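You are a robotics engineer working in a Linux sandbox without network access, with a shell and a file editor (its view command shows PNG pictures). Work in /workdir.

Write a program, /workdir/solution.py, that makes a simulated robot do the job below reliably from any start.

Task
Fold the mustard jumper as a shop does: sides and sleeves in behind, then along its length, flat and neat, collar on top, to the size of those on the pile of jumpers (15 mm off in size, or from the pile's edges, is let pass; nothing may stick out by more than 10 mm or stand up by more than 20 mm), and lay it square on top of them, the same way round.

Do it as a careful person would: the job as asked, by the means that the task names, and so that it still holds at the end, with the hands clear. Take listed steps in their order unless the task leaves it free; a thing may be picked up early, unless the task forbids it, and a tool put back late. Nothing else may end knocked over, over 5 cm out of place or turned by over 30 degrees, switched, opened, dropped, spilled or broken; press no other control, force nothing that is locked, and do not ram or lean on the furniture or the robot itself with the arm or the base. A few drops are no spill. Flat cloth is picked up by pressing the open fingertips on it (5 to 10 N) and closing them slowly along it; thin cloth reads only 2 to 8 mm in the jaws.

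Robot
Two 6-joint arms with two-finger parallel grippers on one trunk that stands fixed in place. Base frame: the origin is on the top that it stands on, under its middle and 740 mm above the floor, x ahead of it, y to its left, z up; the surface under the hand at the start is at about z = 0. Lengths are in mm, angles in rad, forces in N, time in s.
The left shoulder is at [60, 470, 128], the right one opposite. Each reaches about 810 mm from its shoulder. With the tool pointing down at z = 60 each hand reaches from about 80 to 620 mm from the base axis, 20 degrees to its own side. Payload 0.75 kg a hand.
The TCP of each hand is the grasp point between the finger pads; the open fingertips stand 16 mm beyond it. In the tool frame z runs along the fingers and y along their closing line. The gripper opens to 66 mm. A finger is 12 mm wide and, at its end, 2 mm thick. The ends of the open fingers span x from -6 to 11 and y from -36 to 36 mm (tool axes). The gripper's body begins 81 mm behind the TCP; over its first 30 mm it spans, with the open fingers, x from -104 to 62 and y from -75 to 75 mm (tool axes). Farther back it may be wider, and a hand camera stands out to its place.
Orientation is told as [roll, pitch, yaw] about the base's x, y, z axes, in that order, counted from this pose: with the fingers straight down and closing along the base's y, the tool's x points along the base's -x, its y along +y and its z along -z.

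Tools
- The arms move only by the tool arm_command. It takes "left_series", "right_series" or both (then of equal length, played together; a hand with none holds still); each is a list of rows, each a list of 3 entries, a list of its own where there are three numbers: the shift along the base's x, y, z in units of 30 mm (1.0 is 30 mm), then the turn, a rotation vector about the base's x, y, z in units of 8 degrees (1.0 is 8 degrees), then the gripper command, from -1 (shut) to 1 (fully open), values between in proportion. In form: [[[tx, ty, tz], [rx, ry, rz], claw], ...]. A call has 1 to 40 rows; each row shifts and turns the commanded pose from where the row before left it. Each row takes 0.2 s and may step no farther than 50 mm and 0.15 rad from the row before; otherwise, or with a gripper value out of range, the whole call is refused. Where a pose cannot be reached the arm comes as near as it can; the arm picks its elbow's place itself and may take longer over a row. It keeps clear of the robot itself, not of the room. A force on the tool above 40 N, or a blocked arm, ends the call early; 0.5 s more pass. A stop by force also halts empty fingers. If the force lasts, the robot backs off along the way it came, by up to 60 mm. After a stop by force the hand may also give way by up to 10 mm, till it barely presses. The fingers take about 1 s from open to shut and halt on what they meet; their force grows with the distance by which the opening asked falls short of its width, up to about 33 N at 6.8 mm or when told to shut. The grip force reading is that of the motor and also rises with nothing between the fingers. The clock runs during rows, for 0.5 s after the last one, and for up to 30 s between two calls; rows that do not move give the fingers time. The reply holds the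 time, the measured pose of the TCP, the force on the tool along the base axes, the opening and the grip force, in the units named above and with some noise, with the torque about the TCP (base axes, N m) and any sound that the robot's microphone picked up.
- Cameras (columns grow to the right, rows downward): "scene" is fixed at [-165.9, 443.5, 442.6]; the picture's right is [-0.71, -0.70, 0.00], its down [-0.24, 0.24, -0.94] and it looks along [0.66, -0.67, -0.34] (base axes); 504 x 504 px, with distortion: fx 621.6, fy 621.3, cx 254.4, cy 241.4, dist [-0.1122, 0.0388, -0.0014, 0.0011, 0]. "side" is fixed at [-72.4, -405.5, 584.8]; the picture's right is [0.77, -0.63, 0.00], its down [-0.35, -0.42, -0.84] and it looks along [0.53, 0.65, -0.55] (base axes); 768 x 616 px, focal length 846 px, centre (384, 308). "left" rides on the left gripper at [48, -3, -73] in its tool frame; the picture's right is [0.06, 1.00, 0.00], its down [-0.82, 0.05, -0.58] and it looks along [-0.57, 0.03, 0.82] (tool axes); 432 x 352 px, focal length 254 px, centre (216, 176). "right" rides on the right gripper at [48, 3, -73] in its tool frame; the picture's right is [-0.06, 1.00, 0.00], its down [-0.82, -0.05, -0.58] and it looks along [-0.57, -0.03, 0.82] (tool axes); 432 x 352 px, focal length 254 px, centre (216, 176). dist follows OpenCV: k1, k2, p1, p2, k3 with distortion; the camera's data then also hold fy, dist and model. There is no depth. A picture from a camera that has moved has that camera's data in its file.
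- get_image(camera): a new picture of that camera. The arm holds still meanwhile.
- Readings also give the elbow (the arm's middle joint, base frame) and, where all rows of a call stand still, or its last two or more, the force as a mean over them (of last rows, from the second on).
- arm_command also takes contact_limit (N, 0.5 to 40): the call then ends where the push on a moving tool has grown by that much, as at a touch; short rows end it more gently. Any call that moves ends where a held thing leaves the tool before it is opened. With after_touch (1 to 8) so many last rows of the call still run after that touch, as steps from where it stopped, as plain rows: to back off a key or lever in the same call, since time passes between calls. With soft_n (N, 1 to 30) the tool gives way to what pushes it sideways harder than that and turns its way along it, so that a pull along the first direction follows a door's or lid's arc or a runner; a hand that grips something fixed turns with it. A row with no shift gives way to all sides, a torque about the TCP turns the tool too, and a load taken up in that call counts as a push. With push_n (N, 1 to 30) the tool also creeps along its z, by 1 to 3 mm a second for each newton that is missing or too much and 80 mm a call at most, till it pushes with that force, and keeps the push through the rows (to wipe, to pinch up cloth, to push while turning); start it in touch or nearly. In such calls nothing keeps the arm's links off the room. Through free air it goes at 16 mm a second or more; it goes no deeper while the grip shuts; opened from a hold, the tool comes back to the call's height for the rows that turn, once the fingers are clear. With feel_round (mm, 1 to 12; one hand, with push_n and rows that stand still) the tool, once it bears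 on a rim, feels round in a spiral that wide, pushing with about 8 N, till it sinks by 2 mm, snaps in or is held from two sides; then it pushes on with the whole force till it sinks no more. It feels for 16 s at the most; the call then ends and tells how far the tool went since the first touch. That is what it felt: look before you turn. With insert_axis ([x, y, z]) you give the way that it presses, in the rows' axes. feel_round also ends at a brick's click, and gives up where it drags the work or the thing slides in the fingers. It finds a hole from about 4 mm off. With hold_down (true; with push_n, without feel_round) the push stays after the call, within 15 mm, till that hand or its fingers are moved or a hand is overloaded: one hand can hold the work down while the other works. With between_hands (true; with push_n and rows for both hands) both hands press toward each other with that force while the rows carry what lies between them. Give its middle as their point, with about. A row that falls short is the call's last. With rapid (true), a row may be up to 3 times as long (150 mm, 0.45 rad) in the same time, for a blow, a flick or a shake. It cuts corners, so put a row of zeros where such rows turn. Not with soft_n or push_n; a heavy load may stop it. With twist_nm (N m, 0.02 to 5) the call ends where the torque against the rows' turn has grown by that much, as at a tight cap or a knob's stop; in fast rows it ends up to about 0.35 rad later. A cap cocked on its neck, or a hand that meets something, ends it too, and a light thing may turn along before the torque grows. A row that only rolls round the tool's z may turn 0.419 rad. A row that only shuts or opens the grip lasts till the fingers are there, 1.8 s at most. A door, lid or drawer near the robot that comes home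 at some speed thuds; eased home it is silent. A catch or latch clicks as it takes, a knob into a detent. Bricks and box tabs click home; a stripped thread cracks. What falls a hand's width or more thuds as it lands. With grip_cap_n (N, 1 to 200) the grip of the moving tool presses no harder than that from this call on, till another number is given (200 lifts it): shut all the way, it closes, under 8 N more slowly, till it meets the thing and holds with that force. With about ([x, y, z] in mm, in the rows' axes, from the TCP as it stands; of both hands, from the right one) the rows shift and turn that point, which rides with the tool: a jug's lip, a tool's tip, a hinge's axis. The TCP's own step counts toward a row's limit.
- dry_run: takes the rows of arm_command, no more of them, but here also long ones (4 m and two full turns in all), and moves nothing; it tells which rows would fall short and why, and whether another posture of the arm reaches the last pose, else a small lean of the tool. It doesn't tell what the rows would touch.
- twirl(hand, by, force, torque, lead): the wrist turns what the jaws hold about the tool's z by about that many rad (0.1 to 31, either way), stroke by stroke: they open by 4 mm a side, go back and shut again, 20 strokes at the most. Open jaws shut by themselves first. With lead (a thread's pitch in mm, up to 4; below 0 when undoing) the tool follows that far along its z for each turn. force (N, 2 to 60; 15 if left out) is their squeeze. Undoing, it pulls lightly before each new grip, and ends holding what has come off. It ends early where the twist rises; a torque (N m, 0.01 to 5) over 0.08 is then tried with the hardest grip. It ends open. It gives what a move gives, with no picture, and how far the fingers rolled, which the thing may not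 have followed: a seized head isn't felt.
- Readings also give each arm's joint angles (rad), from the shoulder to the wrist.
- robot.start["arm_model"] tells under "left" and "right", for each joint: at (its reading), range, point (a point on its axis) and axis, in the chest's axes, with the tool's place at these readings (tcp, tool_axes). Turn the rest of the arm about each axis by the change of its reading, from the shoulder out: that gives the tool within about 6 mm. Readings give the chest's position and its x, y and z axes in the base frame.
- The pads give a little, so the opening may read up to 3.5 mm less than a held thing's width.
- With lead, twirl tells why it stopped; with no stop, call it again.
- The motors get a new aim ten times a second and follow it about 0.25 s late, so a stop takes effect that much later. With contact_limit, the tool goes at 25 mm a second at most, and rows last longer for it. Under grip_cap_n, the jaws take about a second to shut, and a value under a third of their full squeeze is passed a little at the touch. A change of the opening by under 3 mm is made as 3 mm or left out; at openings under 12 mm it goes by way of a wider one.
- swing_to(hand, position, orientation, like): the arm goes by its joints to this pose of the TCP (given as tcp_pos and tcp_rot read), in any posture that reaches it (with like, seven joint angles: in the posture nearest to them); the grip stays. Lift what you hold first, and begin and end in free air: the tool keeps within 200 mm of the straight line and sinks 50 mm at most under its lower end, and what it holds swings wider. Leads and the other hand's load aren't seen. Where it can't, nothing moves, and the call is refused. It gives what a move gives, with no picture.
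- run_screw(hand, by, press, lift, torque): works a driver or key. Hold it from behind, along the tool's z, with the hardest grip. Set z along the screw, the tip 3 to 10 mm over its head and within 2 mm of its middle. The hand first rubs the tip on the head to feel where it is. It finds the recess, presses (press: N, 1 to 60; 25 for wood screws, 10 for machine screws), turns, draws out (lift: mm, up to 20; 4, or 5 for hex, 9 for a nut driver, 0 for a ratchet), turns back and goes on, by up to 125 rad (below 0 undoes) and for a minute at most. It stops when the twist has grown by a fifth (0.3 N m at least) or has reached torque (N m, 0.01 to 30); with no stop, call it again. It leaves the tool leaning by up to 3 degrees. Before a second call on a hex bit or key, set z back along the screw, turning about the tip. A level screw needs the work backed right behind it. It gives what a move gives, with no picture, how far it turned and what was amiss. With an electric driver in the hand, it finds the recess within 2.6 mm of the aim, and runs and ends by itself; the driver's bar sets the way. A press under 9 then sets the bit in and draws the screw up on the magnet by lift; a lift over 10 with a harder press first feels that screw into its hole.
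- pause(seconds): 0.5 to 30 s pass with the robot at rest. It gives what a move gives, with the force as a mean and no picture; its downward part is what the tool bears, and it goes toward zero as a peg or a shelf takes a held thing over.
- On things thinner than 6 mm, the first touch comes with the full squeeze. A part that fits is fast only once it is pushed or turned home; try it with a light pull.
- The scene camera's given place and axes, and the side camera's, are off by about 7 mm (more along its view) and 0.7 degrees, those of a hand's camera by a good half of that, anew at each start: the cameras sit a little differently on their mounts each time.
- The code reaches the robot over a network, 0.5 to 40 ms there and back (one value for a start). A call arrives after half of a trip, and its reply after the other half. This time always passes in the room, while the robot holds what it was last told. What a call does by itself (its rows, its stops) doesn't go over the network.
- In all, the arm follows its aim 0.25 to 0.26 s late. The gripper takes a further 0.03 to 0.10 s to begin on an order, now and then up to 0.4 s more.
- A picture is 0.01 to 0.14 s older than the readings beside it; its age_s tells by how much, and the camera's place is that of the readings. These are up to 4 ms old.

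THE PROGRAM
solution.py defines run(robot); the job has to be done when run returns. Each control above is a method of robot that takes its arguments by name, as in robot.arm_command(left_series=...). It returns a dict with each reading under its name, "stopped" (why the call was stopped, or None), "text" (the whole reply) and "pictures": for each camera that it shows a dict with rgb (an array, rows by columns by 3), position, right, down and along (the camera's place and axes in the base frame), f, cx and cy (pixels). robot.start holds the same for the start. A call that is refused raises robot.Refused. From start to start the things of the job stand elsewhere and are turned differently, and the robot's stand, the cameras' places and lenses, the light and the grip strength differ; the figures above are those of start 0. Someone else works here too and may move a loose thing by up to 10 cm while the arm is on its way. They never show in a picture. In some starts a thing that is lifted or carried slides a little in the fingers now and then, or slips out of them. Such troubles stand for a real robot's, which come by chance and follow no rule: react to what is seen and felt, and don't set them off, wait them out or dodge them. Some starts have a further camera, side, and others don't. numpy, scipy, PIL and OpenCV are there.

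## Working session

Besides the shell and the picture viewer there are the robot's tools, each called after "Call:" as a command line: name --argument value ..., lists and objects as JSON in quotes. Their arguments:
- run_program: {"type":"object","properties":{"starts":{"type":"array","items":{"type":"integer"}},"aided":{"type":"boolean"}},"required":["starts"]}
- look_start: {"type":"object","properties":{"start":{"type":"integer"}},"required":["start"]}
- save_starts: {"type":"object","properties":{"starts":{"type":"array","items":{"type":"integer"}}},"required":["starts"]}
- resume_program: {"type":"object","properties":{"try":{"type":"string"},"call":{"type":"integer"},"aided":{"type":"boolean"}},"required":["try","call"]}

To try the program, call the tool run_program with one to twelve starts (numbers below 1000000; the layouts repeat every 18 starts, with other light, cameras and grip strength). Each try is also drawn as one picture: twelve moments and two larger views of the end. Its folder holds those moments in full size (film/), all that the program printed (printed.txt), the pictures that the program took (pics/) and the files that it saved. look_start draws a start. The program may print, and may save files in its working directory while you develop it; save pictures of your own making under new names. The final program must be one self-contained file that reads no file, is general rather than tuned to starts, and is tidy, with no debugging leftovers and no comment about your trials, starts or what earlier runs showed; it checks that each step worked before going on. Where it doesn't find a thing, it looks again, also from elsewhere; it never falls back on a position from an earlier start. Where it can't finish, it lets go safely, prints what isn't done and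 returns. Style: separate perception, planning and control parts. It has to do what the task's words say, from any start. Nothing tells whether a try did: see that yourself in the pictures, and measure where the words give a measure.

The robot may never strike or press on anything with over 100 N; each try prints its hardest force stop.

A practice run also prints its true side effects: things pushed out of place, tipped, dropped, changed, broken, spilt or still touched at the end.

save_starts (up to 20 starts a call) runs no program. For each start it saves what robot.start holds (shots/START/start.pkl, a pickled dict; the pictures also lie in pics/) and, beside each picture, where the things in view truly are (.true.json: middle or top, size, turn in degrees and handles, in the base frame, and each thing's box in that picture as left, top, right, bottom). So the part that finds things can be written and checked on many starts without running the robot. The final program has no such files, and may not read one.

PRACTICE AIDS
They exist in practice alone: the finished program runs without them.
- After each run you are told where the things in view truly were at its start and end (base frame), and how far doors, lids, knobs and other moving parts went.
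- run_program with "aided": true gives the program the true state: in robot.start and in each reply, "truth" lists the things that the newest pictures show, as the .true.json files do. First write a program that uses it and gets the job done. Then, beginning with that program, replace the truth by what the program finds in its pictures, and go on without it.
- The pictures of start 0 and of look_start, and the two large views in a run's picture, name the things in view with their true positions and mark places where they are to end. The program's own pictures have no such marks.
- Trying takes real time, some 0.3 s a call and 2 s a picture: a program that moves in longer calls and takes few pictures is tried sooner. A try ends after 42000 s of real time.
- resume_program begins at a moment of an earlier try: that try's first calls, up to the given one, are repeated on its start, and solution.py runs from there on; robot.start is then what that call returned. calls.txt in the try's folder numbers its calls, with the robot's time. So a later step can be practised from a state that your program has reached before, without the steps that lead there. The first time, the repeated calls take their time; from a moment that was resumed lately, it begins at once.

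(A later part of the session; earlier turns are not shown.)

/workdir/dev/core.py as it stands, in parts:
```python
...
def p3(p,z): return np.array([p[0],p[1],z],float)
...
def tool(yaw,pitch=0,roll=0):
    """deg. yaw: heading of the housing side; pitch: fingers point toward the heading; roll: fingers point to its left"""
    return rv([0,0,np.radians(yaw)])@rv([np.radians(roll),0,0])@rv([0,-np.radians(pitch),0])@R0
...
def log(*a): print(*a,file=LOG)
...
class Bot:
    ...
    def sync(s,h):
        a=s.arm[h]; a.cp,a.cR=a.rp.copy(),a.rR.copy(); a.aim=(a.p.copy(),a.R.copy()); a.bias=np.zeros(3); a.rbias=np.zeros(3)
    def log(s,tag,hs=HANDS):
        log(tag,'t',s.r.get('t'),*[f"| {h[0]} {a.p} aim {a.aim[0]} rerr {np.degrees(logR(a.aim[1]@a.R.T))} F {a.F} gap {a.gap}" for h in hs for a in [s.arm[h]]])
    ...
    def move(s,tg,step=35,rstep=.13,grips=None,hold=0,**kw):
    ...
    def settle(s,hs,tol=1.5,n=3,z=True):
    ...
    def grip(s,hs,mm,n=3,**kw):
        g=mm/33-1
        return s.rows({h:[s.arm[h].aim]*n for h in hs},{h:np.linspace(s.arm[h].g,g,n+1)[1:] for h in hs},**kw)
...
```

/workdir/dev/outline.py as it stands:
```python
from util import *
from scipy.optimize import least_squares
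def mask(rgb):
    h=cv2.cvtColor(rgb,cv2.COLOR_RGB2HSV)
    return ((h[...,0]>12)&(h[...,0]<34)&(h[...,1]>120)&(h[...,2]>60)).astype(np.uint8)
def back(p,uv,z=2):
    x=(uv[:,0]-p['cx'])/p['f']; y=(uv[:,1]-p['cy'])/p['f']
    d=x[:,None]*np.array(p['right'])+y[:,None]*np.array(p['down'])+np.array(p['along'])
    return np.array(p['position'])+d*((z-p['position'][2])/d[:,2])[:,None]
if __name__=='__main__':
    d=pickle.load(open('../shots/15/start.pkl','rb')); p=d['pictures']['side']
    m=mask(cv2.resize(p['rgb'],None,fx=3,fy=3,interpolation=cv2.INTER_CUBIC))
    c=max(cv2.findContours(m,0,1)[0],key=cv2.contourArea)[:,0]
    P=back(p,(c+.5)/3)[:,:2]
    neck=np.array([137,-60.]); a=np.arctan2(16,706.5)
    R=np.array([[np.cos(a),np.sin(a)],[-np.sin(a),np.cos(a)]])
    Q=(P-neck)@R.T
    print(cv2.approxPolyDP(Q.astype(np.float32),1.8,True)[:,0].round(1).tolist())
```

```bash
cd /workdir; for s in 15 6 9 7; do echo == $s; grep -v truth runs/006_start$s/log.txt | cut -c1-260; done; cd dev; python3 sheet.py 006_start15,006_start6 '*' 6 1920
```

```text
== 15
left [ 2.   1.7 -1.4 -6.3 -0.3  1.2] [ 0.5 -3.5 -4.6] [ 0.  -0.   0.   0.  -0.2  0. ] [0.6 1.1 1.3 1.2 0.9 0.8]
right [-0.8 -1.4  1.1  3.6 -1.7  3. ] [ 3.7 -0.3 -0.7] [ 0.   0.1 -0.   0.  -0.1  0. ] [0.7 0.9 1.4 0.9 1.  1. ]
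CHECKPOINT cal 19
over t 23.1 | l [389.1 310.   10.1] aim [390.7 309.8  14. ] rerr [ 0.  -0.4  0.2] F [ 0.8 -1.1  1.5] gap 30.0
pressed t 24.2 | l [393.5 308.2  -0.1] aim [390.7 309.8 -10. ] rerr [0.7 1.5 0.2] F [-3.1  2.3 25.4] gap 30.0
shut t 31.1 | l [393.5 303.6  -0.1] aim [390.7 309.8 -10. ] rerr [ 1.3  1.8 -0. ] F [-2.4 -2.7 18.5] gap 3.3
UNREACHABLE left [396.5  52.9 226. ] 16.3 [0.86, 0.89, 0.08, 0.11, 2.16, -0.67]
   TEXT left hand out of reach, approached as far as the arm can: row 12 (row 12: the arm is stretched; short by 9.0 mm and 0.035 rad)
UNREACHABLE left [397.3  19.7 222.4] 34.8 [0.9, 0.78, 0.36, 0.11, 1.98, -0.71]
UNREACHABLE left [398.  -13.6 218.8] 54.0 [0.93, 0.8, 0.36, 0.11, 1.94, -0.75]
UNREACHABLE left [398.7 -44.6 208. ] 69.5 [0.96, 0.83, 0.36, 0.11, 1.89, -0.8]
UNREACHABLE left [399.4 -75.6 197.2] 85.7 [0.98, 0.86, 0.36, 0.11, 1.84, -0.84]
UNREACHABLE left [ 400.  -102.2  179.9] 97.6 [1.0, 0.89, 0.36, 0.11, 1.79, -0.9]
UNREACHABLE left [ 400.6 -128.8  162.6] 110.4 [1.02, 0.93, 0.36, 0.11, 1.75, -0.95]
UNREACHABLE left [ 401.1 -149.2  139.9] 118.1 [1.04, 0.96, 0.36, 0.11, 1.7, -1.01]
UNREACHABLE left [ 401.6 -169.6  117.3] 126.8 [1.05, 1.0, 0.36, 0.11, 1.65, -1.07]
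UNREACHABLE left [ 401.8 -182.4   91. ] 130.1 [1.06, 1.04, 0.36, 0.11, 1.61, -1.13]
UNREACHABLE left [ 402.1 -195.3   64.6] 131.1 [1.06, 1.05, 0.36, 0.11, 1.56, -1.2]
UNREACHABLE left [ 402.2 -199.6   36.3] 130.5 [1.07, 1.06, 0.36, 0.11, 1.52, -1.27]
UNREACHABLE left [ 402.3 -204.     8. ] 137.7 [1.07, 1.06, 0.36, 0.11, 1.47, -1.34]
laid t 37.5 | l [353.2 -90.4  46.8] aim [ 402.3 -204.     8. ] rerr [ 9.4  7.1 -2.3] F [-1.   1.7  1.1] gap 2.6
UNREACHABLE left [ 402.3 -204.     8. ] 135.7 [1.07, 1.06, 0.37, 0.11, 1.47, -1.34]
UNREACHABLE left [ 402.3 -204.     8. ] 135.7 [1.07, 1.06, 0.37, 0.11, 1.47, -1.34]
UNREACHABLE left [ 402.3 -204.     8. ] 135.7 [1.07, 1.06, 0.37, 0.11, 1.47, -1.34]
UNREACHABLE left [ 402.3 -204.    36. ] 131.7 [1.07, 1.06, 0.39, 0.11, 1.49, -1.34]
UNREACHABLE left [ 402.3 -204.    64. ] 137.4 [1.07, 1.05, 0.39, 0.11, 1.53, -1.34]
UNREACHABLE left [ 402.3 -204.    92. ] 144.9 [1.07, 1.03, 0.39, 0.11, 1.57, -1.34]
UNREACHABLE left [ 402.3 -204.   120. ] 151.0 [1.07, 0.99, 0.39, 0.11, 1.6, -1.34]
UNREACHABLE left [ 389.7 -165.5  132.5] 124.5 [1.07, 0.95, 0.42, 0.09, 1.65, -1.22]
UNREACHABLE left [ 377.1 -126.9  144.9] 100.6 [1.07, 0.92, 0.42, 0.07, 1.74, -1.1]
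UNREACHABLE left [364.6 -88.4 157.4] 77.6 [1.06, 0.89, 0.42, 0.05, 1.82, -0.99]
UNREACHABLE left [352.  -49.9 169.9] 55.1 [1.06, 0.85, 0.42, 0.04, 1.91, -0.88]
UNREACHABLE left [339.4 -11.3 182.3] 33.2 [1.05, 0.82, 0.42, 0.02, 2.0, -0.77]
UNREACHABLE left [326.8  27.2 194.8] 11.4 [1.04, 0.78, 0.42, 0.0, 2.07, -0.67]
over t 48.1 | l [474.9  75.7  13.1] aim [474.   75.7  14. ] rerr [-0.4  0.1 -0.8] F [-2.6  3.7 -0.8] gap 30.0
pressed t 49.5 | l [477.6  69.8   2. ] aim [474.   75.7 -10. ] rerr [ 0.6  0.7 -0.1] F [0.2 0.3 9.9] gap 29.7
shut t 52.6 | l [479.6  68.8   2. ] aim [474.   75.7 -10. ] rerr [ 1.   1.3 -0.2] F [ 2.6 -3.3 10. ] gap 3.0
laid t 56.2 | l [478.4   0.3   5.6] aim [475.7   1.7   8. ] rerr [-0.5 -0.1 -1.2] F [ 1.4 -1.8  0.7] gap 3.0
UNREACHABLE left [475.7   1.7  64. ] 3.6 [0.88, 1.08, 0.28, -0.1, 1.62, 0.89]
UNREACHABLE left [475.7   1.7  92. ] 11.7 [0.88, 1.0, 0.36, -0.1, 1.62, 0.89]
UNREACHABLE left [475.7   1.7 120. ] 18.8 [0.88, 0.96, 0.36, -0.1, 1.65, 0.88]
   TEXT left hand out of reach, approached as far as the arm can: row 1 (row 1: the arm is stretched; short by 18.0 mm and 0.0 rad)
RESYNC t 59.2 | l [475.4  -2.5  15.5] aim [475.7   1.7 120. ] rerr [-0.4 -0.1 -0.7] F [ 1.2 -0.8  0.6] gap 24.8
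real 378.233855009079
== 6
left [-0.6  1.  -1.1  1.2  1.9  4.8] [10.3 -0.3 -1.6] [ 0.  -0.1 -0.   0.   0.1  0. ] [1.  1.  1.8 0.9 2.  1.1]
right [-0.9 -0.9  0.4  3.1 -0.7 -2.3] [ 4.8  1.9 -0.9] [ 0.   0.1 -0.1  0.  -0.1  0. ] [0.9 1.  2.6 1.  1.6 1.1]
CHECKPOINT cal 19
over t 22.7 | l [444.8 315.3   8. ] aim [446. 314.  14.] rerr [-0.3 -0.6  0.1] F [ 2.4 -1.2  0.6] gap 30.0
pressed t 23.8 | l [450.2 312.4   4.3] aim [446. 314. -10.] rerr [0.5 1.7 0.2] F [-3.4  1.7 27.7] gap 30.3
shut t 30.8 | l [449.2 306.3   4.4] aim [446. 314. -10.] rerr [1.3 1.8 0.2] F [-1.7 -2.1 24.5] gap 4.2
UNREACHABLE left [482.5 134.5 196. ] 4.5 [0.68, 0.93, 0.13, -0.02, 2.06, 0.78]
UNREACHABLE left [487.2 111.3 192.9] 17.7 [0.7, 0.81, 0.42, -0.02, 1.88, 0.88]
UNREACHABLE left [491.9  88.  189.9] 30.6 [0.73, 0.82, 0.42, -0.02, 1.85, 0.98]
UNREACHABLE left [496.3  66.4 180.5] 40.6 [0.75, 0.85, 0.42, -0.02, 1.81, 1.07]
UNREACHABLE left [500.8  44.8 171.2] 51.1 [0.77, 0.87, 0.42, -0.02, 1.78, 1.17]
UNREACHABLE left [504.5  26.2 156.3] 58.2 [0.79, 0.9, 0.42, -0.02, 1.74, 1.26]
UNREACHABLE left [508.3   7.6 141.4] 66.0 [0.81, 0.93, 0.42, -0.02, 1.7, 1.35]
UNREACHABLE left [511.2  -6.7 121.8] 70.1 [0.82, 0.96, 0.42, -0.02, 1.66, 1.44]
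UNREACHABLE left [514.1 -21.  102.3] 74.9 [0.83, 0.99, 0.42, -0.02, 1.62, 1.52]
UNREACHABLE left [515.9 -29.9  79.6] 76.0 [0.84, 1.03, 0.42, -0.02, 1.59, 1.6]
UNREACHABLE left [517.8 -38.9  56.8] 77.8 [0.84, 1.06, 0.42, -0.02, 1.55, 1.68]
UNREACHABLE left [518.4 -41.9  32.4] 73.9 [0.85, 1.08, 0.42, -0.02, 1.51, 1.76]
UNREACHABLE left [519. -45.   8.] 77.1 [0.85, 1.08, 0.42, -0.02, 1.48, 1.84]
laid t 36.8 | l [477.    3.2  27.3] aim [519. -45.   8.] rerr [6.4 7.4 0.4] F [-0.3  0.4  1.3] gap 2.1
UNREACHABLE left [519. -45.   8.] 68.5 [0.85, 1.08, 0.48, -0.02, 1.39, 1.84]
UNREACHABLE left [519. -45.   8.] 68.5 [0.85, 1.08, 0.48, -0.02, 1.39, 1.84]
UNREACHABLE left [519. -45.   8.] 68.5 [0.85, 1.08, 0.48, -0.02, 1.39, 1.84]
UNREACHABLE left [519. -45.  36.] 78.8 [0.85, 1.22, 0.06, -0.02, 1.71, 1.84]
UNREACHABLE left [519. -45.  64.] 83.4 [0.85, 1.22, 0.06, -0.02, 1.75, 1.84]
UNREACHABLE left [519. -45.  92.] 90.6 [0.85, 1.2, 0.06, -0.02, 1.78, 1.84]
UNREACHABLE left [519. -45. 120.] 97.2 [0.85, 1.16, 0.06, -0.02, 1.81, 1.84]
UNREACHABLE left [511.6 -39.4 124.2] 84.6 [0.85, 0.93, 0.48, -0.01, 1.55, 1.71]
UNREACHABLE left [504.2 -33.9 128.3] 81.2 [0.85, 0.92, 0.48, -0.01, 1.58, 1.59]
UNREACHABLE left [496.9 -28.3 132.5] 78.1 [0.85, 0.92, 0.48, -0.0, 1.61, 1.47]
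UNREACHABLE left [489.5 -22.8 136.6] 75.0 [0.85, 0.91, 0.48, -0.0, 1.64, 1.34]
UNREACHABLE left [482.1 -17.2 140.8] 71.9 [0.86, 0.9, 0.48, -0.0, 1.67, 1.22]
UNREACHABLE left [474.7 -11.6 144.9] 68.9 [0.86, 0.89, 0.48, -0.0, 1.7, 1.1]
UNREACHABLE left [467.3  -6.1 149.1] 65.8 [0.86, 0.88, 0.48, -0.01, 1.73, 0.98]
UNREACHABLE left [460.   -0.5 153.2] 62.7 [0.87, 0.87, 0.48, -0.01, 1.75, 0.85]
UNREACHABLE left [452.6   5.  157.4] 59.5 [0.87, 0.86, 0.48, -0.01, 1.78, 0.73]
UNREACHABLE left [445.2  10.6 161.6] 56.1 [0.88, 0.85, 0.48, -0.02, 1.81, 0.61]
UNREACHABLE left [437.8  16.1 165.7] 52.6 [0.89, 0.85, 0.48, -0.03, 1.84, 0.49]
UNREACHABLE left [430.4  21.7 169.9] 48.9 [0.89, 0.84, 0.48, -0.04, 1.86, 0.37]
UNREACHABLE left [423.   27.3 174. ] 45.0 [0.9, 0.83, 0.48, -0.05, 1.89, 0.24]
UNREACHABLE left [415.7  32.8 178.2] 40.9 [0.91, 0.82, 0.48, -0.06, 1.91, 0.12]
UNREACHABLE left [408.3  38.4 182.3] 36.6 [0.92, 0.81, 0.48, -0.07, 1.93, -0.0]
UNREACHABLE left [400.9  43.9 186.5] 32.1 [0.93, 0.8, 0.48, -0.09, 1.96, -0.12]
UNREACHABLE left [393.5  49.5 190.7] 27.3 [0.94, 0.79, 0.48, -0.1, 1.98, -0.25]
UNREACHABLE left [386.1  55.1 194.8] 22.2 [0.95, 0.78, 0.48, -0.11, 2.0, -0.37]
UNREACHABLE left [378.8  60.6 199. ] 16.0 [0.96, 0.77, 0.48, -0.13, 2.01, -0.49]
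UNREACHABLE left [371.4  66.2 203.1] 14.3 [0.97, 0.78, 0.45, -0.14, 2.05, -0.62]
UNREACHABLE left [364.   71.7 207.3] 18.8 [0.98, 0.8, 0.37, -0.16, 2.12, -0.75]
UNREACHABLE left [364.   71.7 207.3] 18.8 [0.98, 0.8, 0.37, -0.16, 2.12, -0.75]
   TEXT left hand out of reach, approached as far as the arm can: row 1 (row 1: joint 5 at its end (1 is at the shoulder); short by 5.0 mm and 0.052 rad)
RESYNC t 50.8 | l [362.4  73.8 195.4] aim [384. 100.  45.] rerr [-10.3  -9.4  85.7] F [-0.4  1.  -0.6] gap 30.0
over t 56.1 | l [383.5 100.8   9.1] aim [384. 100.  14.] rerr [-0.4 -0.6  0.1] F [-0.1  0.1 -1. ] gap 30.0
pressed t 57.2 | l [390.3  93.9   7.1] aim [384. 100. -10.] rerr [1.7 1.4 0.1] F [ 0.  -1.7  3.2] gap 30.0
shut t 64.7 | l [391.1  93.4   6.9] aim [384. 100. -10.] rerr [1.8 1.5 0.1] F [ 1.4 -1.2  1. ] gap 5.1
laid t 68.2 | l [390.2 -20.5  22.7] aim [384. -18.   8.] rerr [ 1.6  1.3 -0.3] F [-3.2  4.2  0.7] gap 5.1
UNREACHABLE left [384. -18.  92.] 7.9 [0.99, 1.0, 0.37, -0.02, 1.75, 0.9]
UNREACHABLE left [384. -18. 120.] 15.9 [0.99, 0.96, 0.37, -0.02, 1.79, 0.9]
   TEXT left hand out of reach, approached as far as the arm can: row 2 (row 2: the arm is stretched; short by 11.0 mm and 0.0 rad)
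RESYNC t 75.4 | l [390.2 -21.7  65. ] aim [384. -18. 120.] rerr [ 1.5  1.2 -0.1] F [-0.8  3.1  0.3] gap 25.2
UNREACHABLE left [382.2   7.  108.8] 2.1 [0.97, 1.05, 0.22, -0.02, 1.91, 0.4]
UNREACHABLE left [380.1  14.2 119.7] 2.9 [0.97, 1.04, 0.19, -0.03, 1.96, 0.27]
UNREACHABLE left [378.1  21.4 130.7] 3.9 [0.97, 1.05, 0.15, -0.04, 2.02, 0.15]
UNREACHABLE left [376.1  28.6 141.6] 5.0 [0.97, 1.04, 0.12, -0.05, 2.06, 0.02]
UNREACHABLE left [374.1  35.8 152.6] 6.0 [0.97, 1.03, 0.11, -0.06, 2.1, -0.11]
UNREACHABLE left [372.1  43.  163.5] 6.7 [0.97, 1.01, 0.1, -0.08, 2.14, -0.24]
UNREACHABLE left [370.1  50.2 174.4] 7.2 [0.97, 1.0, 0.1, -0.1, 2.17, -0.37]
UNREACHABLE left [368.   57.4 185.4] 7.5 [0.98, 0.97, 0.11, -0.12, 2.17, -0.5]
UNREACHABLE left [366.   64.5 196.3] 7.5 [0.98, 0.95, 0.12, -0.15, 2.17, -0.64]
UNREACHABLE left [364.   71.7 207.3] 7.0 [0.98, 0.92, 0.13, -0.17, 2.17, -0.77]
UNREACHABLE left [364.   71.7 207.3] 7.0 [0.98, 0.92, 0.13, -0.17, 2.17, -0.77]
   TEXT left hand out of reach, approached as far as the arm can: row 13 (row 13: the arm is stretched; short by 11.0 mm and 0.122 rad)
real 558.7001905441284
== 9
left [-1.6  0.1 -0.6  3.4  0.6 -1. ] [-0.5 -1.9 -1.9] [ 0.   0.   0.1  0.  -0.6  0. ] [0.6 0.9 1.2 0.8 0.8 0.8]
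right [-0.1 -0.5 -0.1  1.1 -1.   1.4] [-3.4 -2.8  3.4] [0.  0.  0.1 0.  0.  0. ] [0.9 1.  3.2 1.4 1.4 1.1]
CHECKPOINT cal 19
over t 23.4 | l [468.2 128.   11.4] aim [469. 128.  14.] rerr [-0.1 -0.3 -0.1] F [0.1 0.5 0. ] gap 29.9
pressed t 24.5 | l [471.2 125.6   1.5] aim [469. 128. -10.] rerr [0.5 0.7 0.2] F [-0.5  0.3  9.3] gap 29.6
shut t 31.7 | l [471.1 120.4   1.4] aim [469. 128. -10.] rerr [1.2 1.4 0.5] F [ 0.5 -1.9 13.8] gap 3.6
laid t 35.2 | l [467.7  57.1   6.8] aim [469.  54.   8.] rerr [-0.6 -0.5 -0. ] F [-2.5  4.4  1.3] gap 2.9
over t 44.2 | l [170.4 139.9  14.2] aim [170. 140.  14.] rerr [-0.1  0.3 -0.1] F [ 0.2 -1.   1.2] gap 29.6
STOP stopped in row 3 (left hand): the force on the tool passed its limit at 45 N (the readings are from after the stop); the commanded pose is now the measured one
   TEXT stops so far: 1, the hardest at 45 N
RESYNC t 46.0 | l [169.9 139.6   2. ] aim [170. 140. -10.] rerr [0.  0.5 0. ] F [1.3 0.9 4.3] gap 29.4
pressed t 46.0 | l [169.9 139.6   2. ] aim [169.9 139.6   2. ] rerr [0. 0. 0.] F [1.3 0.9 4.3] gap 29.4
   TEXT stops so far: 1, the hardest at 45 N
shut t 48.1 | l [169.4 141.1   2.2] aim [169.9 139.6   2. ] rerr [-0.4 -0.1  0. ] F [-0.5  1.8 -1.1] gap 0.0
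   TEXT stops so far: 1, the hardest at 45 N
   TEXT stops so far: 1, the hardest at 45 N
laid t 51.6 | l [169.9  43.9  13.4] aim [170.  42.   8.] rerr [-0.3 -1.  -0.4] F [-0.6  3.1  0.5] gap 0.0
   TEXT stops so far: 1, the hardest at 45 N
   TEXT stops so far: 1, the hardest at 45 N
   TEXT stops so far: 1, the hardest at 45 N
real 233.7073757648468
== 7
left [ 0.5  0.  -0.8 -1.4 -1.1 -0.3] [ 2.6  2.1 -3. ] [ 0.   0.   0.2  0.  -0.7  0. ] [0.6 1.  2.2 1.  1.1 0.8]
right [ 0.1  0.3 -0.7 -0.3  0.   0.5] [ 1.3 -1.6 -3.7] [ 0.   0.   0.1  0.  -0.3  0. ] [0.6 0.8 1.1 0.8 1.1 0.7]
CHECKPOINT cal 19
over t 24.2 | l [544.4  63.2  12.6] aim [544.5  63.4  14. ] rerr [-0.2 -0.4 -0. ] F [-4.1  4.3 -0.8] gap 30.0 | r [264.1  70.4  10.9] aim [264.5  71.5  14. ] rerr [ 0.4 -0.3 -0.1] F [-0.2 -2.  -0.1] gap 30.0
pressed t 25.4 | l [547.3  60.5   4.2] aim [544.5  63.4 -10. ] rerr [0.9 0.8 0.1] F [ 2.  -1.1  0.7] gap 30.0 | r [266.3  75.4   3.2] aim [264.5  71.5 -10. ] rerr [-1.2  0.5 -0.2] F [-0.4 -0.1 10. ] gap 30.2
shut t 28.8 | l [546.2  61.3   1.3] aim [544.5  63.4 -10. ] rerr [ 0.4  0.9 -0.1] F [-2.3  0.7  3.7] gap 2.8 | r [268.7  76.2   3.1] aim [264.5  71.5 -10. ] rerr [-1.7  0.9 -0.4] F [ 0.7 -0.2 13.3] gap 2.8
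   TEXT left hand out of reach, approached as far as the arm can: row 5 (row 5: the arm is stretched; short by 3.0 mm and 0.0 rad)
UNREACHABLE left [543.9  12.3  42.5] 30.4 [0.85, 1.13, 0.31, -0.3, 1.42, 0.86]
UNREACHABLE left [543.8   1.4  37.5] 42.1 [0.86, 1.11, 0.33, -0.3, 1.39, 0.87]
UNREACHABLE left [543.7  -7.2  29.5] 52.6 [0.87, 1.11, 0.33, -0.3, 1.38, 0.89]
UNREACHABLE left [543.6 -12.7  19.3] 64.6 [0.87, 1.11, 0.33, -0.31, 1.36, 0.9]
UNREACHABLE left [543.6 -14.6   8. ] 77.1 [0.88, 1.12, 0.33, -0.31, 1.35, 0.91]
UNREACHABLE left [543.6 -14.6   8. ] 77.1 [0.88, 1.12, 0.33, -0.31, 1.35, 0.91]
UNREACHABLE left [543.6 -14.6   8. ] 77.1 [0.88, 1.12, 0.33, -0.31, 1.35, 0.91]
UNREACHABLE left [543.6 -14.6   8. ] 77.1 [0.88, 1.12, 0.33, -0.31, 1.35, 0.91]
UNREACHABLE left [543.6 -14.6  43.5] 36.4 [0.88, 1.08, 0.35, -0.3, 1.38, 0.89]
UNREACHABLE left [543.6 -14.6  79. ] 31.3 [0.88, 1.06, 0.35, -0.3, 1.43, 0.87]
UNREACHABLE left [543.6 -14.6 114.5] 38.9 [0.88, 1.01, 0.35, -0.29, 1.47, 0.86]
UNREACHABLE left [543.6 -14.6 150. ] 48.1 [0.88, 0.95, 0.35, -0.29, 1.51, 0.84]
UNREACHABLE left [516.2  16.8 157. ] 22.8 [0.87, 0.92, 0.35, -0.26, 1.6, 0.82]
UNREACHABLE left [383.7  94.1 209.2] 5.7 [0.89, 0.86, 0.21, -0.1, 2.22, -0.5]
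UNREACHABLE left [394.   75.4 208.3] 21.3 [0.91, 0.81, 0.34, -0.11, 2.1, -0.6]
UNREACHABLE left [404.4  56.7 207.3] 31.3 [0.92, 0.82, 0.34, -0.12, 2.08, -0.71]
UNREACHABLE left [404.4  56.7 207.3] 31.3 [0.92, 0.82, 0.34, -0.12, 2.08, -0.71]
   TEXT left hand out of reach, approached as far as the arm can: row 11 (row 11: joint 5 at its end (1 is at the shoulder); short by 12.0 mm and 0.052 rad)
real 209.89081931114197
```

View /tmp/s.png

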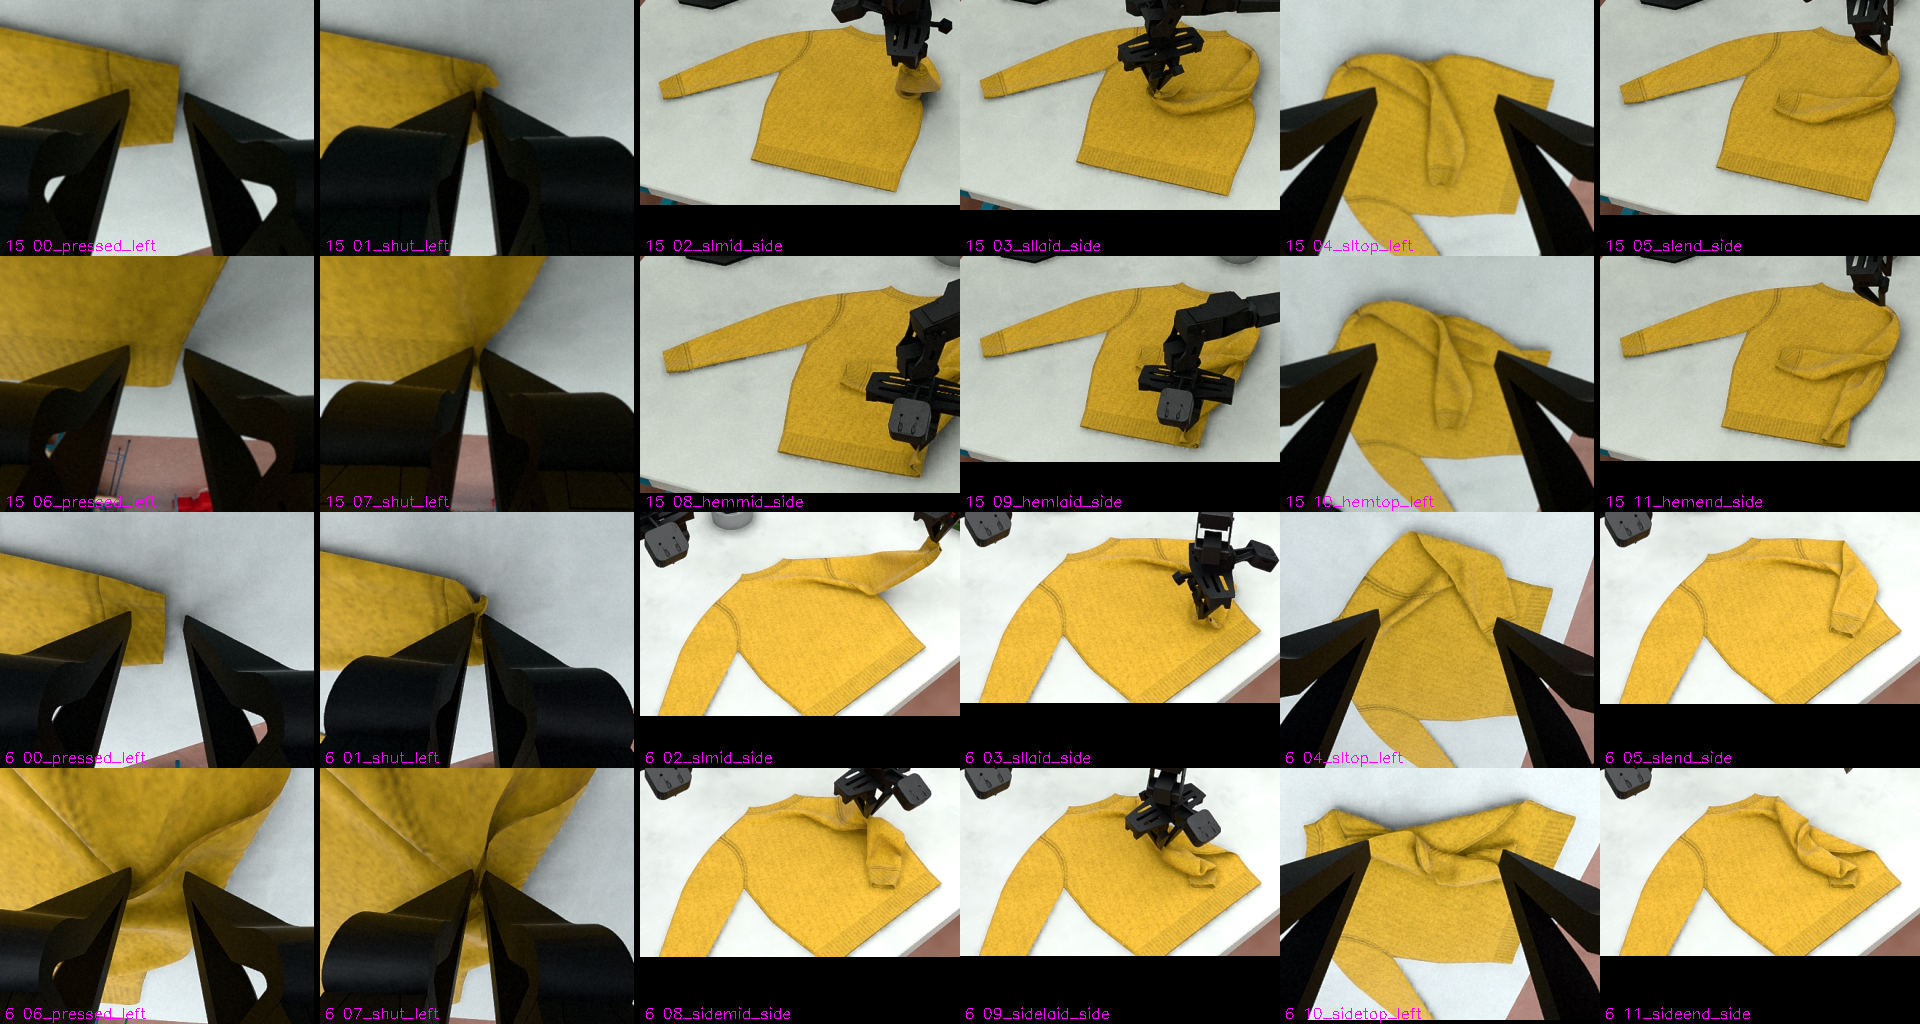

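```bash
cd /workdir/dev; python3 sheet.py 006_start7,006_start9 '*mid*,*laid*,*top*,*end*' 4 1600; grep truth ../runs/006_start7/log.txt | cut -c1-330 | tail -4; grep truth ../runs/006_start9/log.txt | cut -c1-330 | sed -n 3,6p
```

```text
  truth mid {'centre': [398.0, -70.0, 7.0], 'corners': [[437.0, 288.0, 4.0], [206.0, -1.0, 2.0], [459.0, -439.0, 4.0], [582.0, -191.0, 4.0]], 'top_z': 61.0, 'own_corners': [[477.0, 262.0, 6.0], [495.0, -409.0, 6.0], [257.0, -216.0, 1.0], [267.0, 46.0, 27.0]], 'lies_open': 0.94, 'neck': [219.0, -50.0, 2.0]}
  truth laid {'centre': [393.0, -79.0, 5.0], 'corners': [[418.0, 263.0, 4.0], [203.0, -10.0, 4.0], [459.0, -439.0, 4.0], [582.0, -187.0, 5.0]], 'top_z': 53.0, 'own_corners': [[458.0, 239.0, 6.0], [495.0, -409.0, 6.0], [257.0, -216.0, 1.0], [264.0, 8.0, 8.0]], 'lies_open': 0.87, 'neck': [216.0, -58.0, 2.0]}
  truth top {'centre': [393.0, -80.0, 4.0], 'corners': [[416.0, 261.0, 4.0], [205.0, -17.0, 2.0], [459.0, -439.0, 4.0], [582.0, -187.0, 4.0]], 'top_z': 22.0, 'own_corners': [[457.0, 237.0, 6.0], [495.0, -409.0, 6.0], [257.0, -216.0, 1.0], [257.0, 7.0, 10.0]], 'lies_open': 0.87, 'neck': [219.0, -57.0, 2.0]}
  truth end {'centre': [393.0, -80.0, 4.0], 'corners': [[416.0, 261.0, 4.0], [205.0, -17.0, 2.0], [459.0, -439.0, 4.0], [582.0, -187.0, 4.0]], 'top_z': 22.0, 'own_corners': [[457.0, 237.0, 6.0], [495.0, -409.0, 6.0], [257.0, -216.0, 1.0], [257.0, 7.0, 10.0]], 'lies_open': 0.87, 'neck': [219.0, -57.0, 2.0]}
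  truth hemmid {'centre': [322.0, 3.0, 4.0], 'corners': [[418.0, 354.0, 2.0], [239.0, 241.0, 1.0], [379.0, -383.0, 4.0], [417.0, -355.0, 2.0]], 'top_z': 46.0, 'own_corners': [[417.0, 354.0, 6.0], [416.0, -354.0, 6.0], [184.0, -161.0, 1.0], [187.0, 166.0, 1.0]], 'lies_open': 1.0, 'neck': [140.0, 3.0, 2.0]}
  truth hemlaid {'centre': [324.0, 0.0, 3.0], 'corners': [[417.0, 356.0, 2.0], [377.0, 381.0, 4.0], [379.0, -383.0, 4.0], [417.0, -355.0, 2.0]], 'top_z': 26.0, 'own_corners': [[417.0, 356.0, 6.0], [416.0, -354.0, 6.0], [184.0, -160.0, 1.0], [200.0, 162.0, 1.0]], 'lies_open': 0.97, 'neck': [143.0, 5.0, 2.0]}
  truth hemtop {'centre': [324.0, 0.0, 3.0], 'corners': [[417.0, 356.0, 2.0], [377.0, 381.0, 4.0], [379.0, -383.0, 4.0], [417.0, -355.0, 2.0]], 'top_z': 25.0, 'own_corners': [[417.0, 356.0, 6.0], [416.0, -354.0, 6.0], [184.0, -160.0, 1.0], [200.0, 162.0, 1.0]], 'lies_open': 0.98, 'neck': [143.0, 5.0, 2.0]}
  truth hemend {'centre': [324.0, 0.0, 3.0], 'corners': [[417.0, 356.0, 2.0], [377.0, 381.0, 4.0], [379.0, -383.0, 4.0], [417.0, -355.0, 2.0]], 'top_z': 25.0, 'own_corners': [[417.0, 356.0, 6.0], [416.0, -354.0, 6.0], [184.0, -160.0, 1.0], [200.0, 162.0, 1.0]], 'lies_open': 0.98, 'neck': [143.0, 5.0, 2.0]}
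```

View /tmp/s.png

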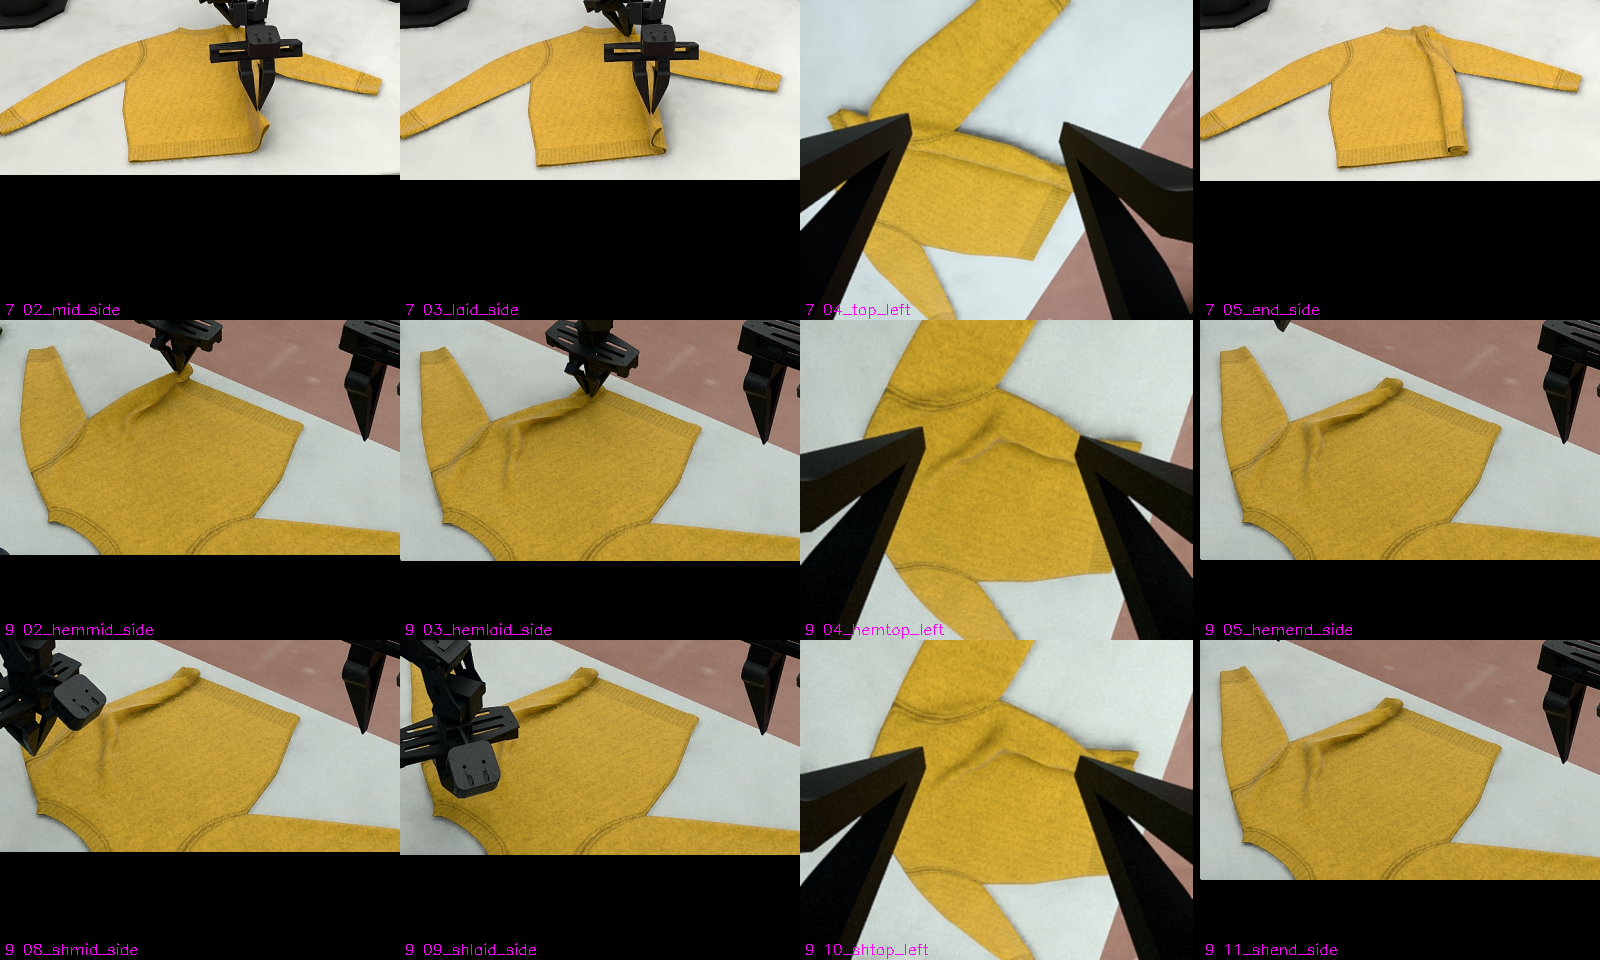

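```bash
cd /workdir; cat > solution.py <<'EOF'
import sys; sys.path.insert(0,'/workdir/dev')
from core import *
def run(robot):
    b=Bot(robot); h='right'; a=b.arm[h]
    b.move({'left':((270,300,220),tool(0))})
    for p,R in (((280,-480,0),tool(0,0)),((570,-470,0),tool(0,40)),((575,-230,0),tool(20,45)),((120,-120,0),tool(45,10))):
        b.move({h:[(p3(a.p,90),None),(p3(p,90),R),(p3(p,20),R)]},grips={h:0}); b.settle([h]); b.log('over',[h])
        b.move({h:(p3(p,-15),R)},step=5,contact_limit=3); b.log('touch',[h])
        t=time.time(); b.grip([h],33,n=4,push_n=6,insert_axis=[0,0,-1]); b.log('push',[h]); log(b.r.get('right_mean force'))
        b.grip([h],0,n=1,push_n=6,insert_axis=[0,0,-1]); b.log('shut',[h])
        b.grip([h],0,n=2); b.log('rest',[h])
        for i in range(4):
            b.move({h:(a.aim[0]+[0,0,6],None)}); b.log('up',[h])
        b.sync(h)
EOF
cat > dev/layers.py <<'EOF'
import numpy as np, cv2
from camerr import O
from scipy.optimize import differential_evolution
m=np.zeros((420,800),np.uint8); cv2.fillPoly(m,[np.round((O+[20,400])[:,::-1]).astype(np.int32)],1)
P=np.argwhere(m[::2,::2])*2.-[20,400]; P=P[P[:,1]>0]
def refl(P,sel,a,ang,side=1,loss=4):
    n=np.array([-np.sin(np.radians(ang)),np.cos(np.radians(ang))])*side; d=(P-a)@n; k=sel&(d>0); Q=P.copy(); Q[k]-=np.outer(np.maximum(2*d[k]-loss,0),n); return Q
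SL=P[:,1]>153
def fold(kind,x):
    al=np.ones(len(P),bool)
    if kind=='first':
        Q=refl(P,SL|(P[:,0]<160),np.array([158,x[0]]),x[1]); Q=refl(Q,al,np.array([0,89]),0)
    else:
        Q=refl(P,al,np.array([0,89]),0); Q=refl(Q,P[:,1]>120,np.array([158,178-x[0]]),-x[1],-1)
    return Q
def maps(A,B):
    Q=np.vstack([A,B*[1,-1]]); out=np.mean((np.abs(Q[:,1])>91)|(Q[:,0]>360)|(Q[:,0]<-13))
    H=np.histogram2d(Q[:,0],Q[:,1],[np.arange(-20,384,4),np.arange(-120,124,4)])[0]/4*2
    H=cv2.GaussianBlur(H,(0,0),2); F=H[:50]+H[50:][::-1]; return H,F,out
if __name__=='__main__':
  ims=[]
  for kind in('first','after'):
    def cost(x):
        H,F,out=maps(fold(kind,x[:2]),fold(kind,x[2:])); return F.max()+out*3000
    r=differential_evolution(cost,[(153,280),(-45,60)]*2,maxiter=25,popsize=12,seed=0,polish=False); print(kind,r.x.round(),r.fun)
    for x in (r.x,)+({'first':([153,0]*2,[155,10]*2,[235,0]*2,[155,-19]*2),'after':([245,0]*2,[230,15]*2,[205,18]*2)}[kind]):
        H,F,out=maps(fold(kind,x[:2]),fold(kind,x[2:])); print(kind,np.round(x),F.max().round(1),round(out,4))
        im=cv2.applyColorMap(np.clip(np.vstack([H,F])*14,0,255).astype(np.uint8),cv2.COLORMAP_TURBO); ims.append(cv2.resize(im,None,fx=3,fy=3))
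  cv2.imwrite('/tmp/s.png',np.hstack(ims))
EOF
cd dev; python3 layers.py
```

```text
first [155. -33. 190.  19.] 43.145517038178454
first [155. -33. 190.  19.] 12.0 0.0104
first [153   0 153   0] 15.2 0.0104
first [155  10 155  10] 16.0 0.0104
first [235   0 235   0] 16.6 0.0104
first [155 -19 155 -19] 14.0 0.0104
after [240. -34. 214.  28.] 44.25208887920442
after [240. -34. 214.  28.] 14.5 0.0099
after [245   0 245   0] 15.9 0.0104
after [230  15 230  15] 15.6 0.0104
after [205  18 205  18] 16.3 0.0104
```

Call:
run_program --starts '[0]'

```text
start 0: the program ran to its end; ended at 57 s after 47 calls; force stops 0; side effects: none; picture: runs/007_start0/film.png
truly, at the start (base frame, mm): mustard jumper middle [367.0, 0.0, 2.0], its own corners (two of the hem, then the upper outer ends) [[468.0, 353.0, 6.0], [468.0, -353.0, 6.0], [225.0, -164.0, 1.0], [225.0, 164.0, 1.0]], the middle of its top edge [184.0, 0.0, 2.0], 100% lying open
truly, at the end (base frame, mm): mustard jumper middle [367.0, 0.0, 2.0], its own corners (two of the hem, then the upper outer ends) [[468.0, 353.0, 6.0], [468.0, -353.0, 6.0], [225.0, -164.0, 1.0], [225.0, 164.0, 1.0]], the middle of its top edge [184.0, 0.0, 2.0], 100% lying open; folded blue jumper middle [398.0, 563.0, 64.0], turned 90.0 degrees; folded red jumper middle [393.0, 562.0, 38.0], turned 91.0 degrees; folded green jumper middle [397.0, 557.0, 13.0], turned 88.0 degrees
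```

```bash
cd /workdir; cut -c1-170 runs/007*/log.txt
```

```text
over t 6.3 | r [ 280.1 -480.6   19.7] aim [ 280. -480.   20.] rerr [-0.5  0.4 -0.2] F [ 0.2 -0.4  1.4] gap 33.0
STOP stopped in row 7 (right hand): the force on the tool changed by as much as was asked; the commanded pose now lies on the row's line, as far along as the tool got
RESYNC t 8.2 | r [ 280.3 -479.6    0.6] aim [ 280. -480.  -15.] rerr [-0.4  0.5  0.1] F [-0.8  1.3 11.1] gap 32.7
touch t 8.2 | r [ 280.3 -479.6    0.6] aim [ 280.3 -479.6    0.6] rerr [0. 0. 0.] F [-0.8  1.3 11.1] gap 32.7
push t 9.5 | r [ 280.3 -479.6    0.7] aim [ 280.3 -479.6    0.6] rerr [-0. -0.  0.] F [-0.6  1.2  8.1] gap 32.9
[-0.64, 1.27, 8.51]
shut t 10.6 | r [ 280.4 -480.2    0.6] aim [ 280.3 -479.6    0.6] rerr [ 0.1 -0.  -0.1] F [ 0.7 -0.5  1.1] gap 0.0
rest t 11.5 | r [ 280.4 -480.2    0.6] aim [ 280.3 -479.6    0.6] rerr [ 0.1 -0.  -0.1] F [ 0.6 -0.3 -0.1] gap 0.0
up t 12.3 | r [ 276.7 -480.     1.1] aim [ 280.3 -479.6    6.6] rerr [-0.  -0.9 -0.1] F [-0.1  0.9 -3. ] gap 0.0
up t 13.0 | r [ 276.6 -480.3    6.8] aim [ 280.3 -479.6   12.6] rerr [-0.  -1.  -0.1] F [-0.3 -0.1 -2.4] gap 0.0
up t 13.7 | r [ 276.4 -479.9   11.9] aim [ 280.3 -479.6   18.6] rerr [-0.  -1.  -0.1] F [ 0.9 -0.8 -2.1] gap 0.0
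up t 14.5 | r [ 276.5 -479.5   17.8] aim [ 280.3 -479.6   24.6] rerr [-0.  -1.  -0.1] F [ 0.9 -0.1 -2. ] gap 0.0
over t 20.1 | r [ 568.5 -469.9   16.8] aim [ 570. -470.   20.] rerr [ 0.  -0.5 -0.1] F [-0.7  0.3 -0.3] gap 33.0
STOP stopped in row 6 (right hand): the force on the tool changed by as much as was asked; the commanded pose now lies on the row's line, as far along as the tool got
RESYNC t 21.8 | r [ 572.3 -470.     5.4] aim [ 570. -470.  -15.] rerr [ 0.1  0.3 -0.2] F [ 3.4 -0.1  2. ] gap 32.9
touch t 21.8 | r [ 572.3 -470.     5.4] aim [ 572.3 -470.     5.4] rerr [0. 0. 0.] F [ 3.4 -0.1  2. ] gap 32.9
push t 23.2 | r [ 572.1 -470.2    5.3] aim [ 572.3 -470.     5.4] rerr [-0.1 -0.1 -0.1] F [-3.7 -0.7  7.6] gap 33.1
[0.33, -0.64, 5.31]
shut t 24.3 | r [ 572.3 -474.6    5.4] aim [ 572.3 -470.     5.4] rerr [-0.   0.2  0.5] F [ 0.4 -2.2  3. ] gap 0.0
rest t 25.2 | r [ 572.3 -474.5    5.4] aim [ 572.3 -470.     5.4] rerr [-0.   0.2  0.5] F [ 0.5 -3.   4.6] gap 0.0
up t 25.9 | r [ 572.  -474.1    5.4] aim [ 572.3 -470.    11.4] rerr [ 0.  -0.1  0.4] F [ 5.4 -0.6  3.6] gap 0.0
up t 26.7 | r [ 569.6 -473.3    5.5] aim [ 572.3 -470.    17.4] rerr [ 0.  -0.8  0.3] F [ 3.6 -1.4  1.2] gap 0.0
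up t 27.4 | r [ 566.9 -472.5    5.3] aim [ 572.3 -470.    23.4] rerr [-0.1 -1.7  0.1] F [ 1.7 -0.5 -0.5] gap 0.0
up t 28.1 | r [ 564.3 -471.1    6.1] aim [ 572.3 -470.    29.4] rerr [-0.1 -2.6  0.2] F [-0.9  0.2 -2.3] gap 0.0
over t 33.8 | r [ 572.5 -230.8   23.7] aim [ 575. -230.   20.] rerr [ 0.1 -0.4 -0.4] F [-1.2 -0.4  0. ] gap 33.0
STOP stopped in row 6 (right hand): the force on the tool changed by as much as was asked; the commanded pose now lies on the row's line, as far along as the tool got
RESYNC t 35.6 | r [ 574.6 -230.6    5.1] aim [ 575. -230.  -15.] rerr [ 0.2 -0.5 -0.2] F [3.9 0.1 2.6] gap 33.0
touch t 35.6 | r [ 574.6 -230.6    5.1] aim [ 574.6 -230.6    5.1] rerr [0. 0. 0.] F [3.9 0.1 2.6] gap 33.0
push t 36.9 | r [ 575.2 -231.1    5.7] aim [ 574.6 -230.6    5.1] rerr [-0.3  0.4  0.8] F [-0.6  0.7  1.4] gap 33.0
[1.42, 0.06, 1.13]
shut t 38.0 | r [ 575.2 -230.9    5.6] aim [ 574.6 -230.6    5.1] rerr [-0.2  0.4  0.5] F [-0.5  1.   1.1] gap 0.0
rest t 39.0 | r [ 575.2 -230.9    5.6] aim [ 574.6 -230.6    5.1] rerr [-0.2  0.4  0.5] F [-0.3  0.1  1.6] gap 0.0
up t 39.7 | r [ 574.3 -230.7    5.1] aim [ 574.6 -230.6   11.1] rerr [-0.1  0.2  0.1] F [5.7 1.  5.4] gap 0.0
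up t 40.5 | r [ 572.8 -231.     5.1] aim [ 574.6 -230.6   17.1] rerr [-0.1 -0.3  0.2] F [4.3 0.4 1.5] gap 0.0
up t 41.3 | r [ 570.2 -232.2    5.1] aim [ 574.6 -230.6   23.1] rerr [ 0.5 -1.2  0.1] F [ 2.9  0.2 -1. ] gap 0.0
up t 42.0 | r [ 568.1 -233.1    5.2] aim [ 574.6 -230.6   29.1] rerr [ 0.9 -1.9  0.1] F [ 1.2 -0.3 -1.8] gap 0.0
over t 48.5 | r [ 118.9 -121.4   28.7] aim [ 120. -120.   20.] rerr [-0.1  0.1 -0.4] F [ 0.2 -3.3 -0.9] gap 33.0
STOP stopped in row 7 (right hand): the force on the tool changed by as much as was asked; the commanded pose now lies on the row's line, as far along as the tool got
RESYNC t 50.8 | r [ 118.7 -117.9    0.9] aim [ 120. -120.  -15.] rerr [-0.2 -0.1  0.2] F [0.5 0.4 7.2] gap 33.0
touch t 50.8 | r [ 118.7 -117.9    0.9] aim [ 118.7 -117.9    0.9] rerr [0. 0. 0.] F [0.5 0.4 7.2] gap 33.0
push t 52.1 | r [ 118.8 -120.3    0.8] aim [ 118.7 -117.9    0.9] rerr [0.6 0.  0.2] F [-2.9 -4.9  8.5] gap 33.4
[-0.33, -1.62, 3.39]
shut t 53.4 | r [ 120.6 -120.9    0.6] aim [ 118.7 -117.9    0.9] rerr [ 0.5  0.2 -0.3] F [ 1.5 -1.   2. ] gap 0.0
rest t 54.4 | r [ 120.6 -120.9    0.6] aim [ 118.7 -117.9    0.9] rerr [ 0.5  0.2 -0.3] F [ 2.1 -1.8  1.7] gap 0.0
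up t 55.1 | r [ 118.8 -124.1    0.7] aim [ 118.7 -117.9    6.9] rerr [ 1.5  0.2 -0.2] F [ 0.1 -0.7 -1.5] gap 0.0
up t 55.8 | r [ 118.4 -124.8    3.2] aim [ 118.7 -117.9   12.9] rerr [ 2.1  0.  -0.1] F [-0.5 -0.7 -2.2] gap 0.0
up t 56.5 | r [ 118.1 -124.     9. ] aim [ 118.7 -117.9   18.9] rerr [ 2.3 -0.1 -0. ] F [-0.5  1.2 -1.8] gap 0.0
up t 57.3 | r [ 118.1 -124.5   15.3] aim [ 118.7 -117.9   24.9] rerr [ 2.3 -0.1 -0.2] F [ 0.5 -0.8 -2.2] gap 0.0
```

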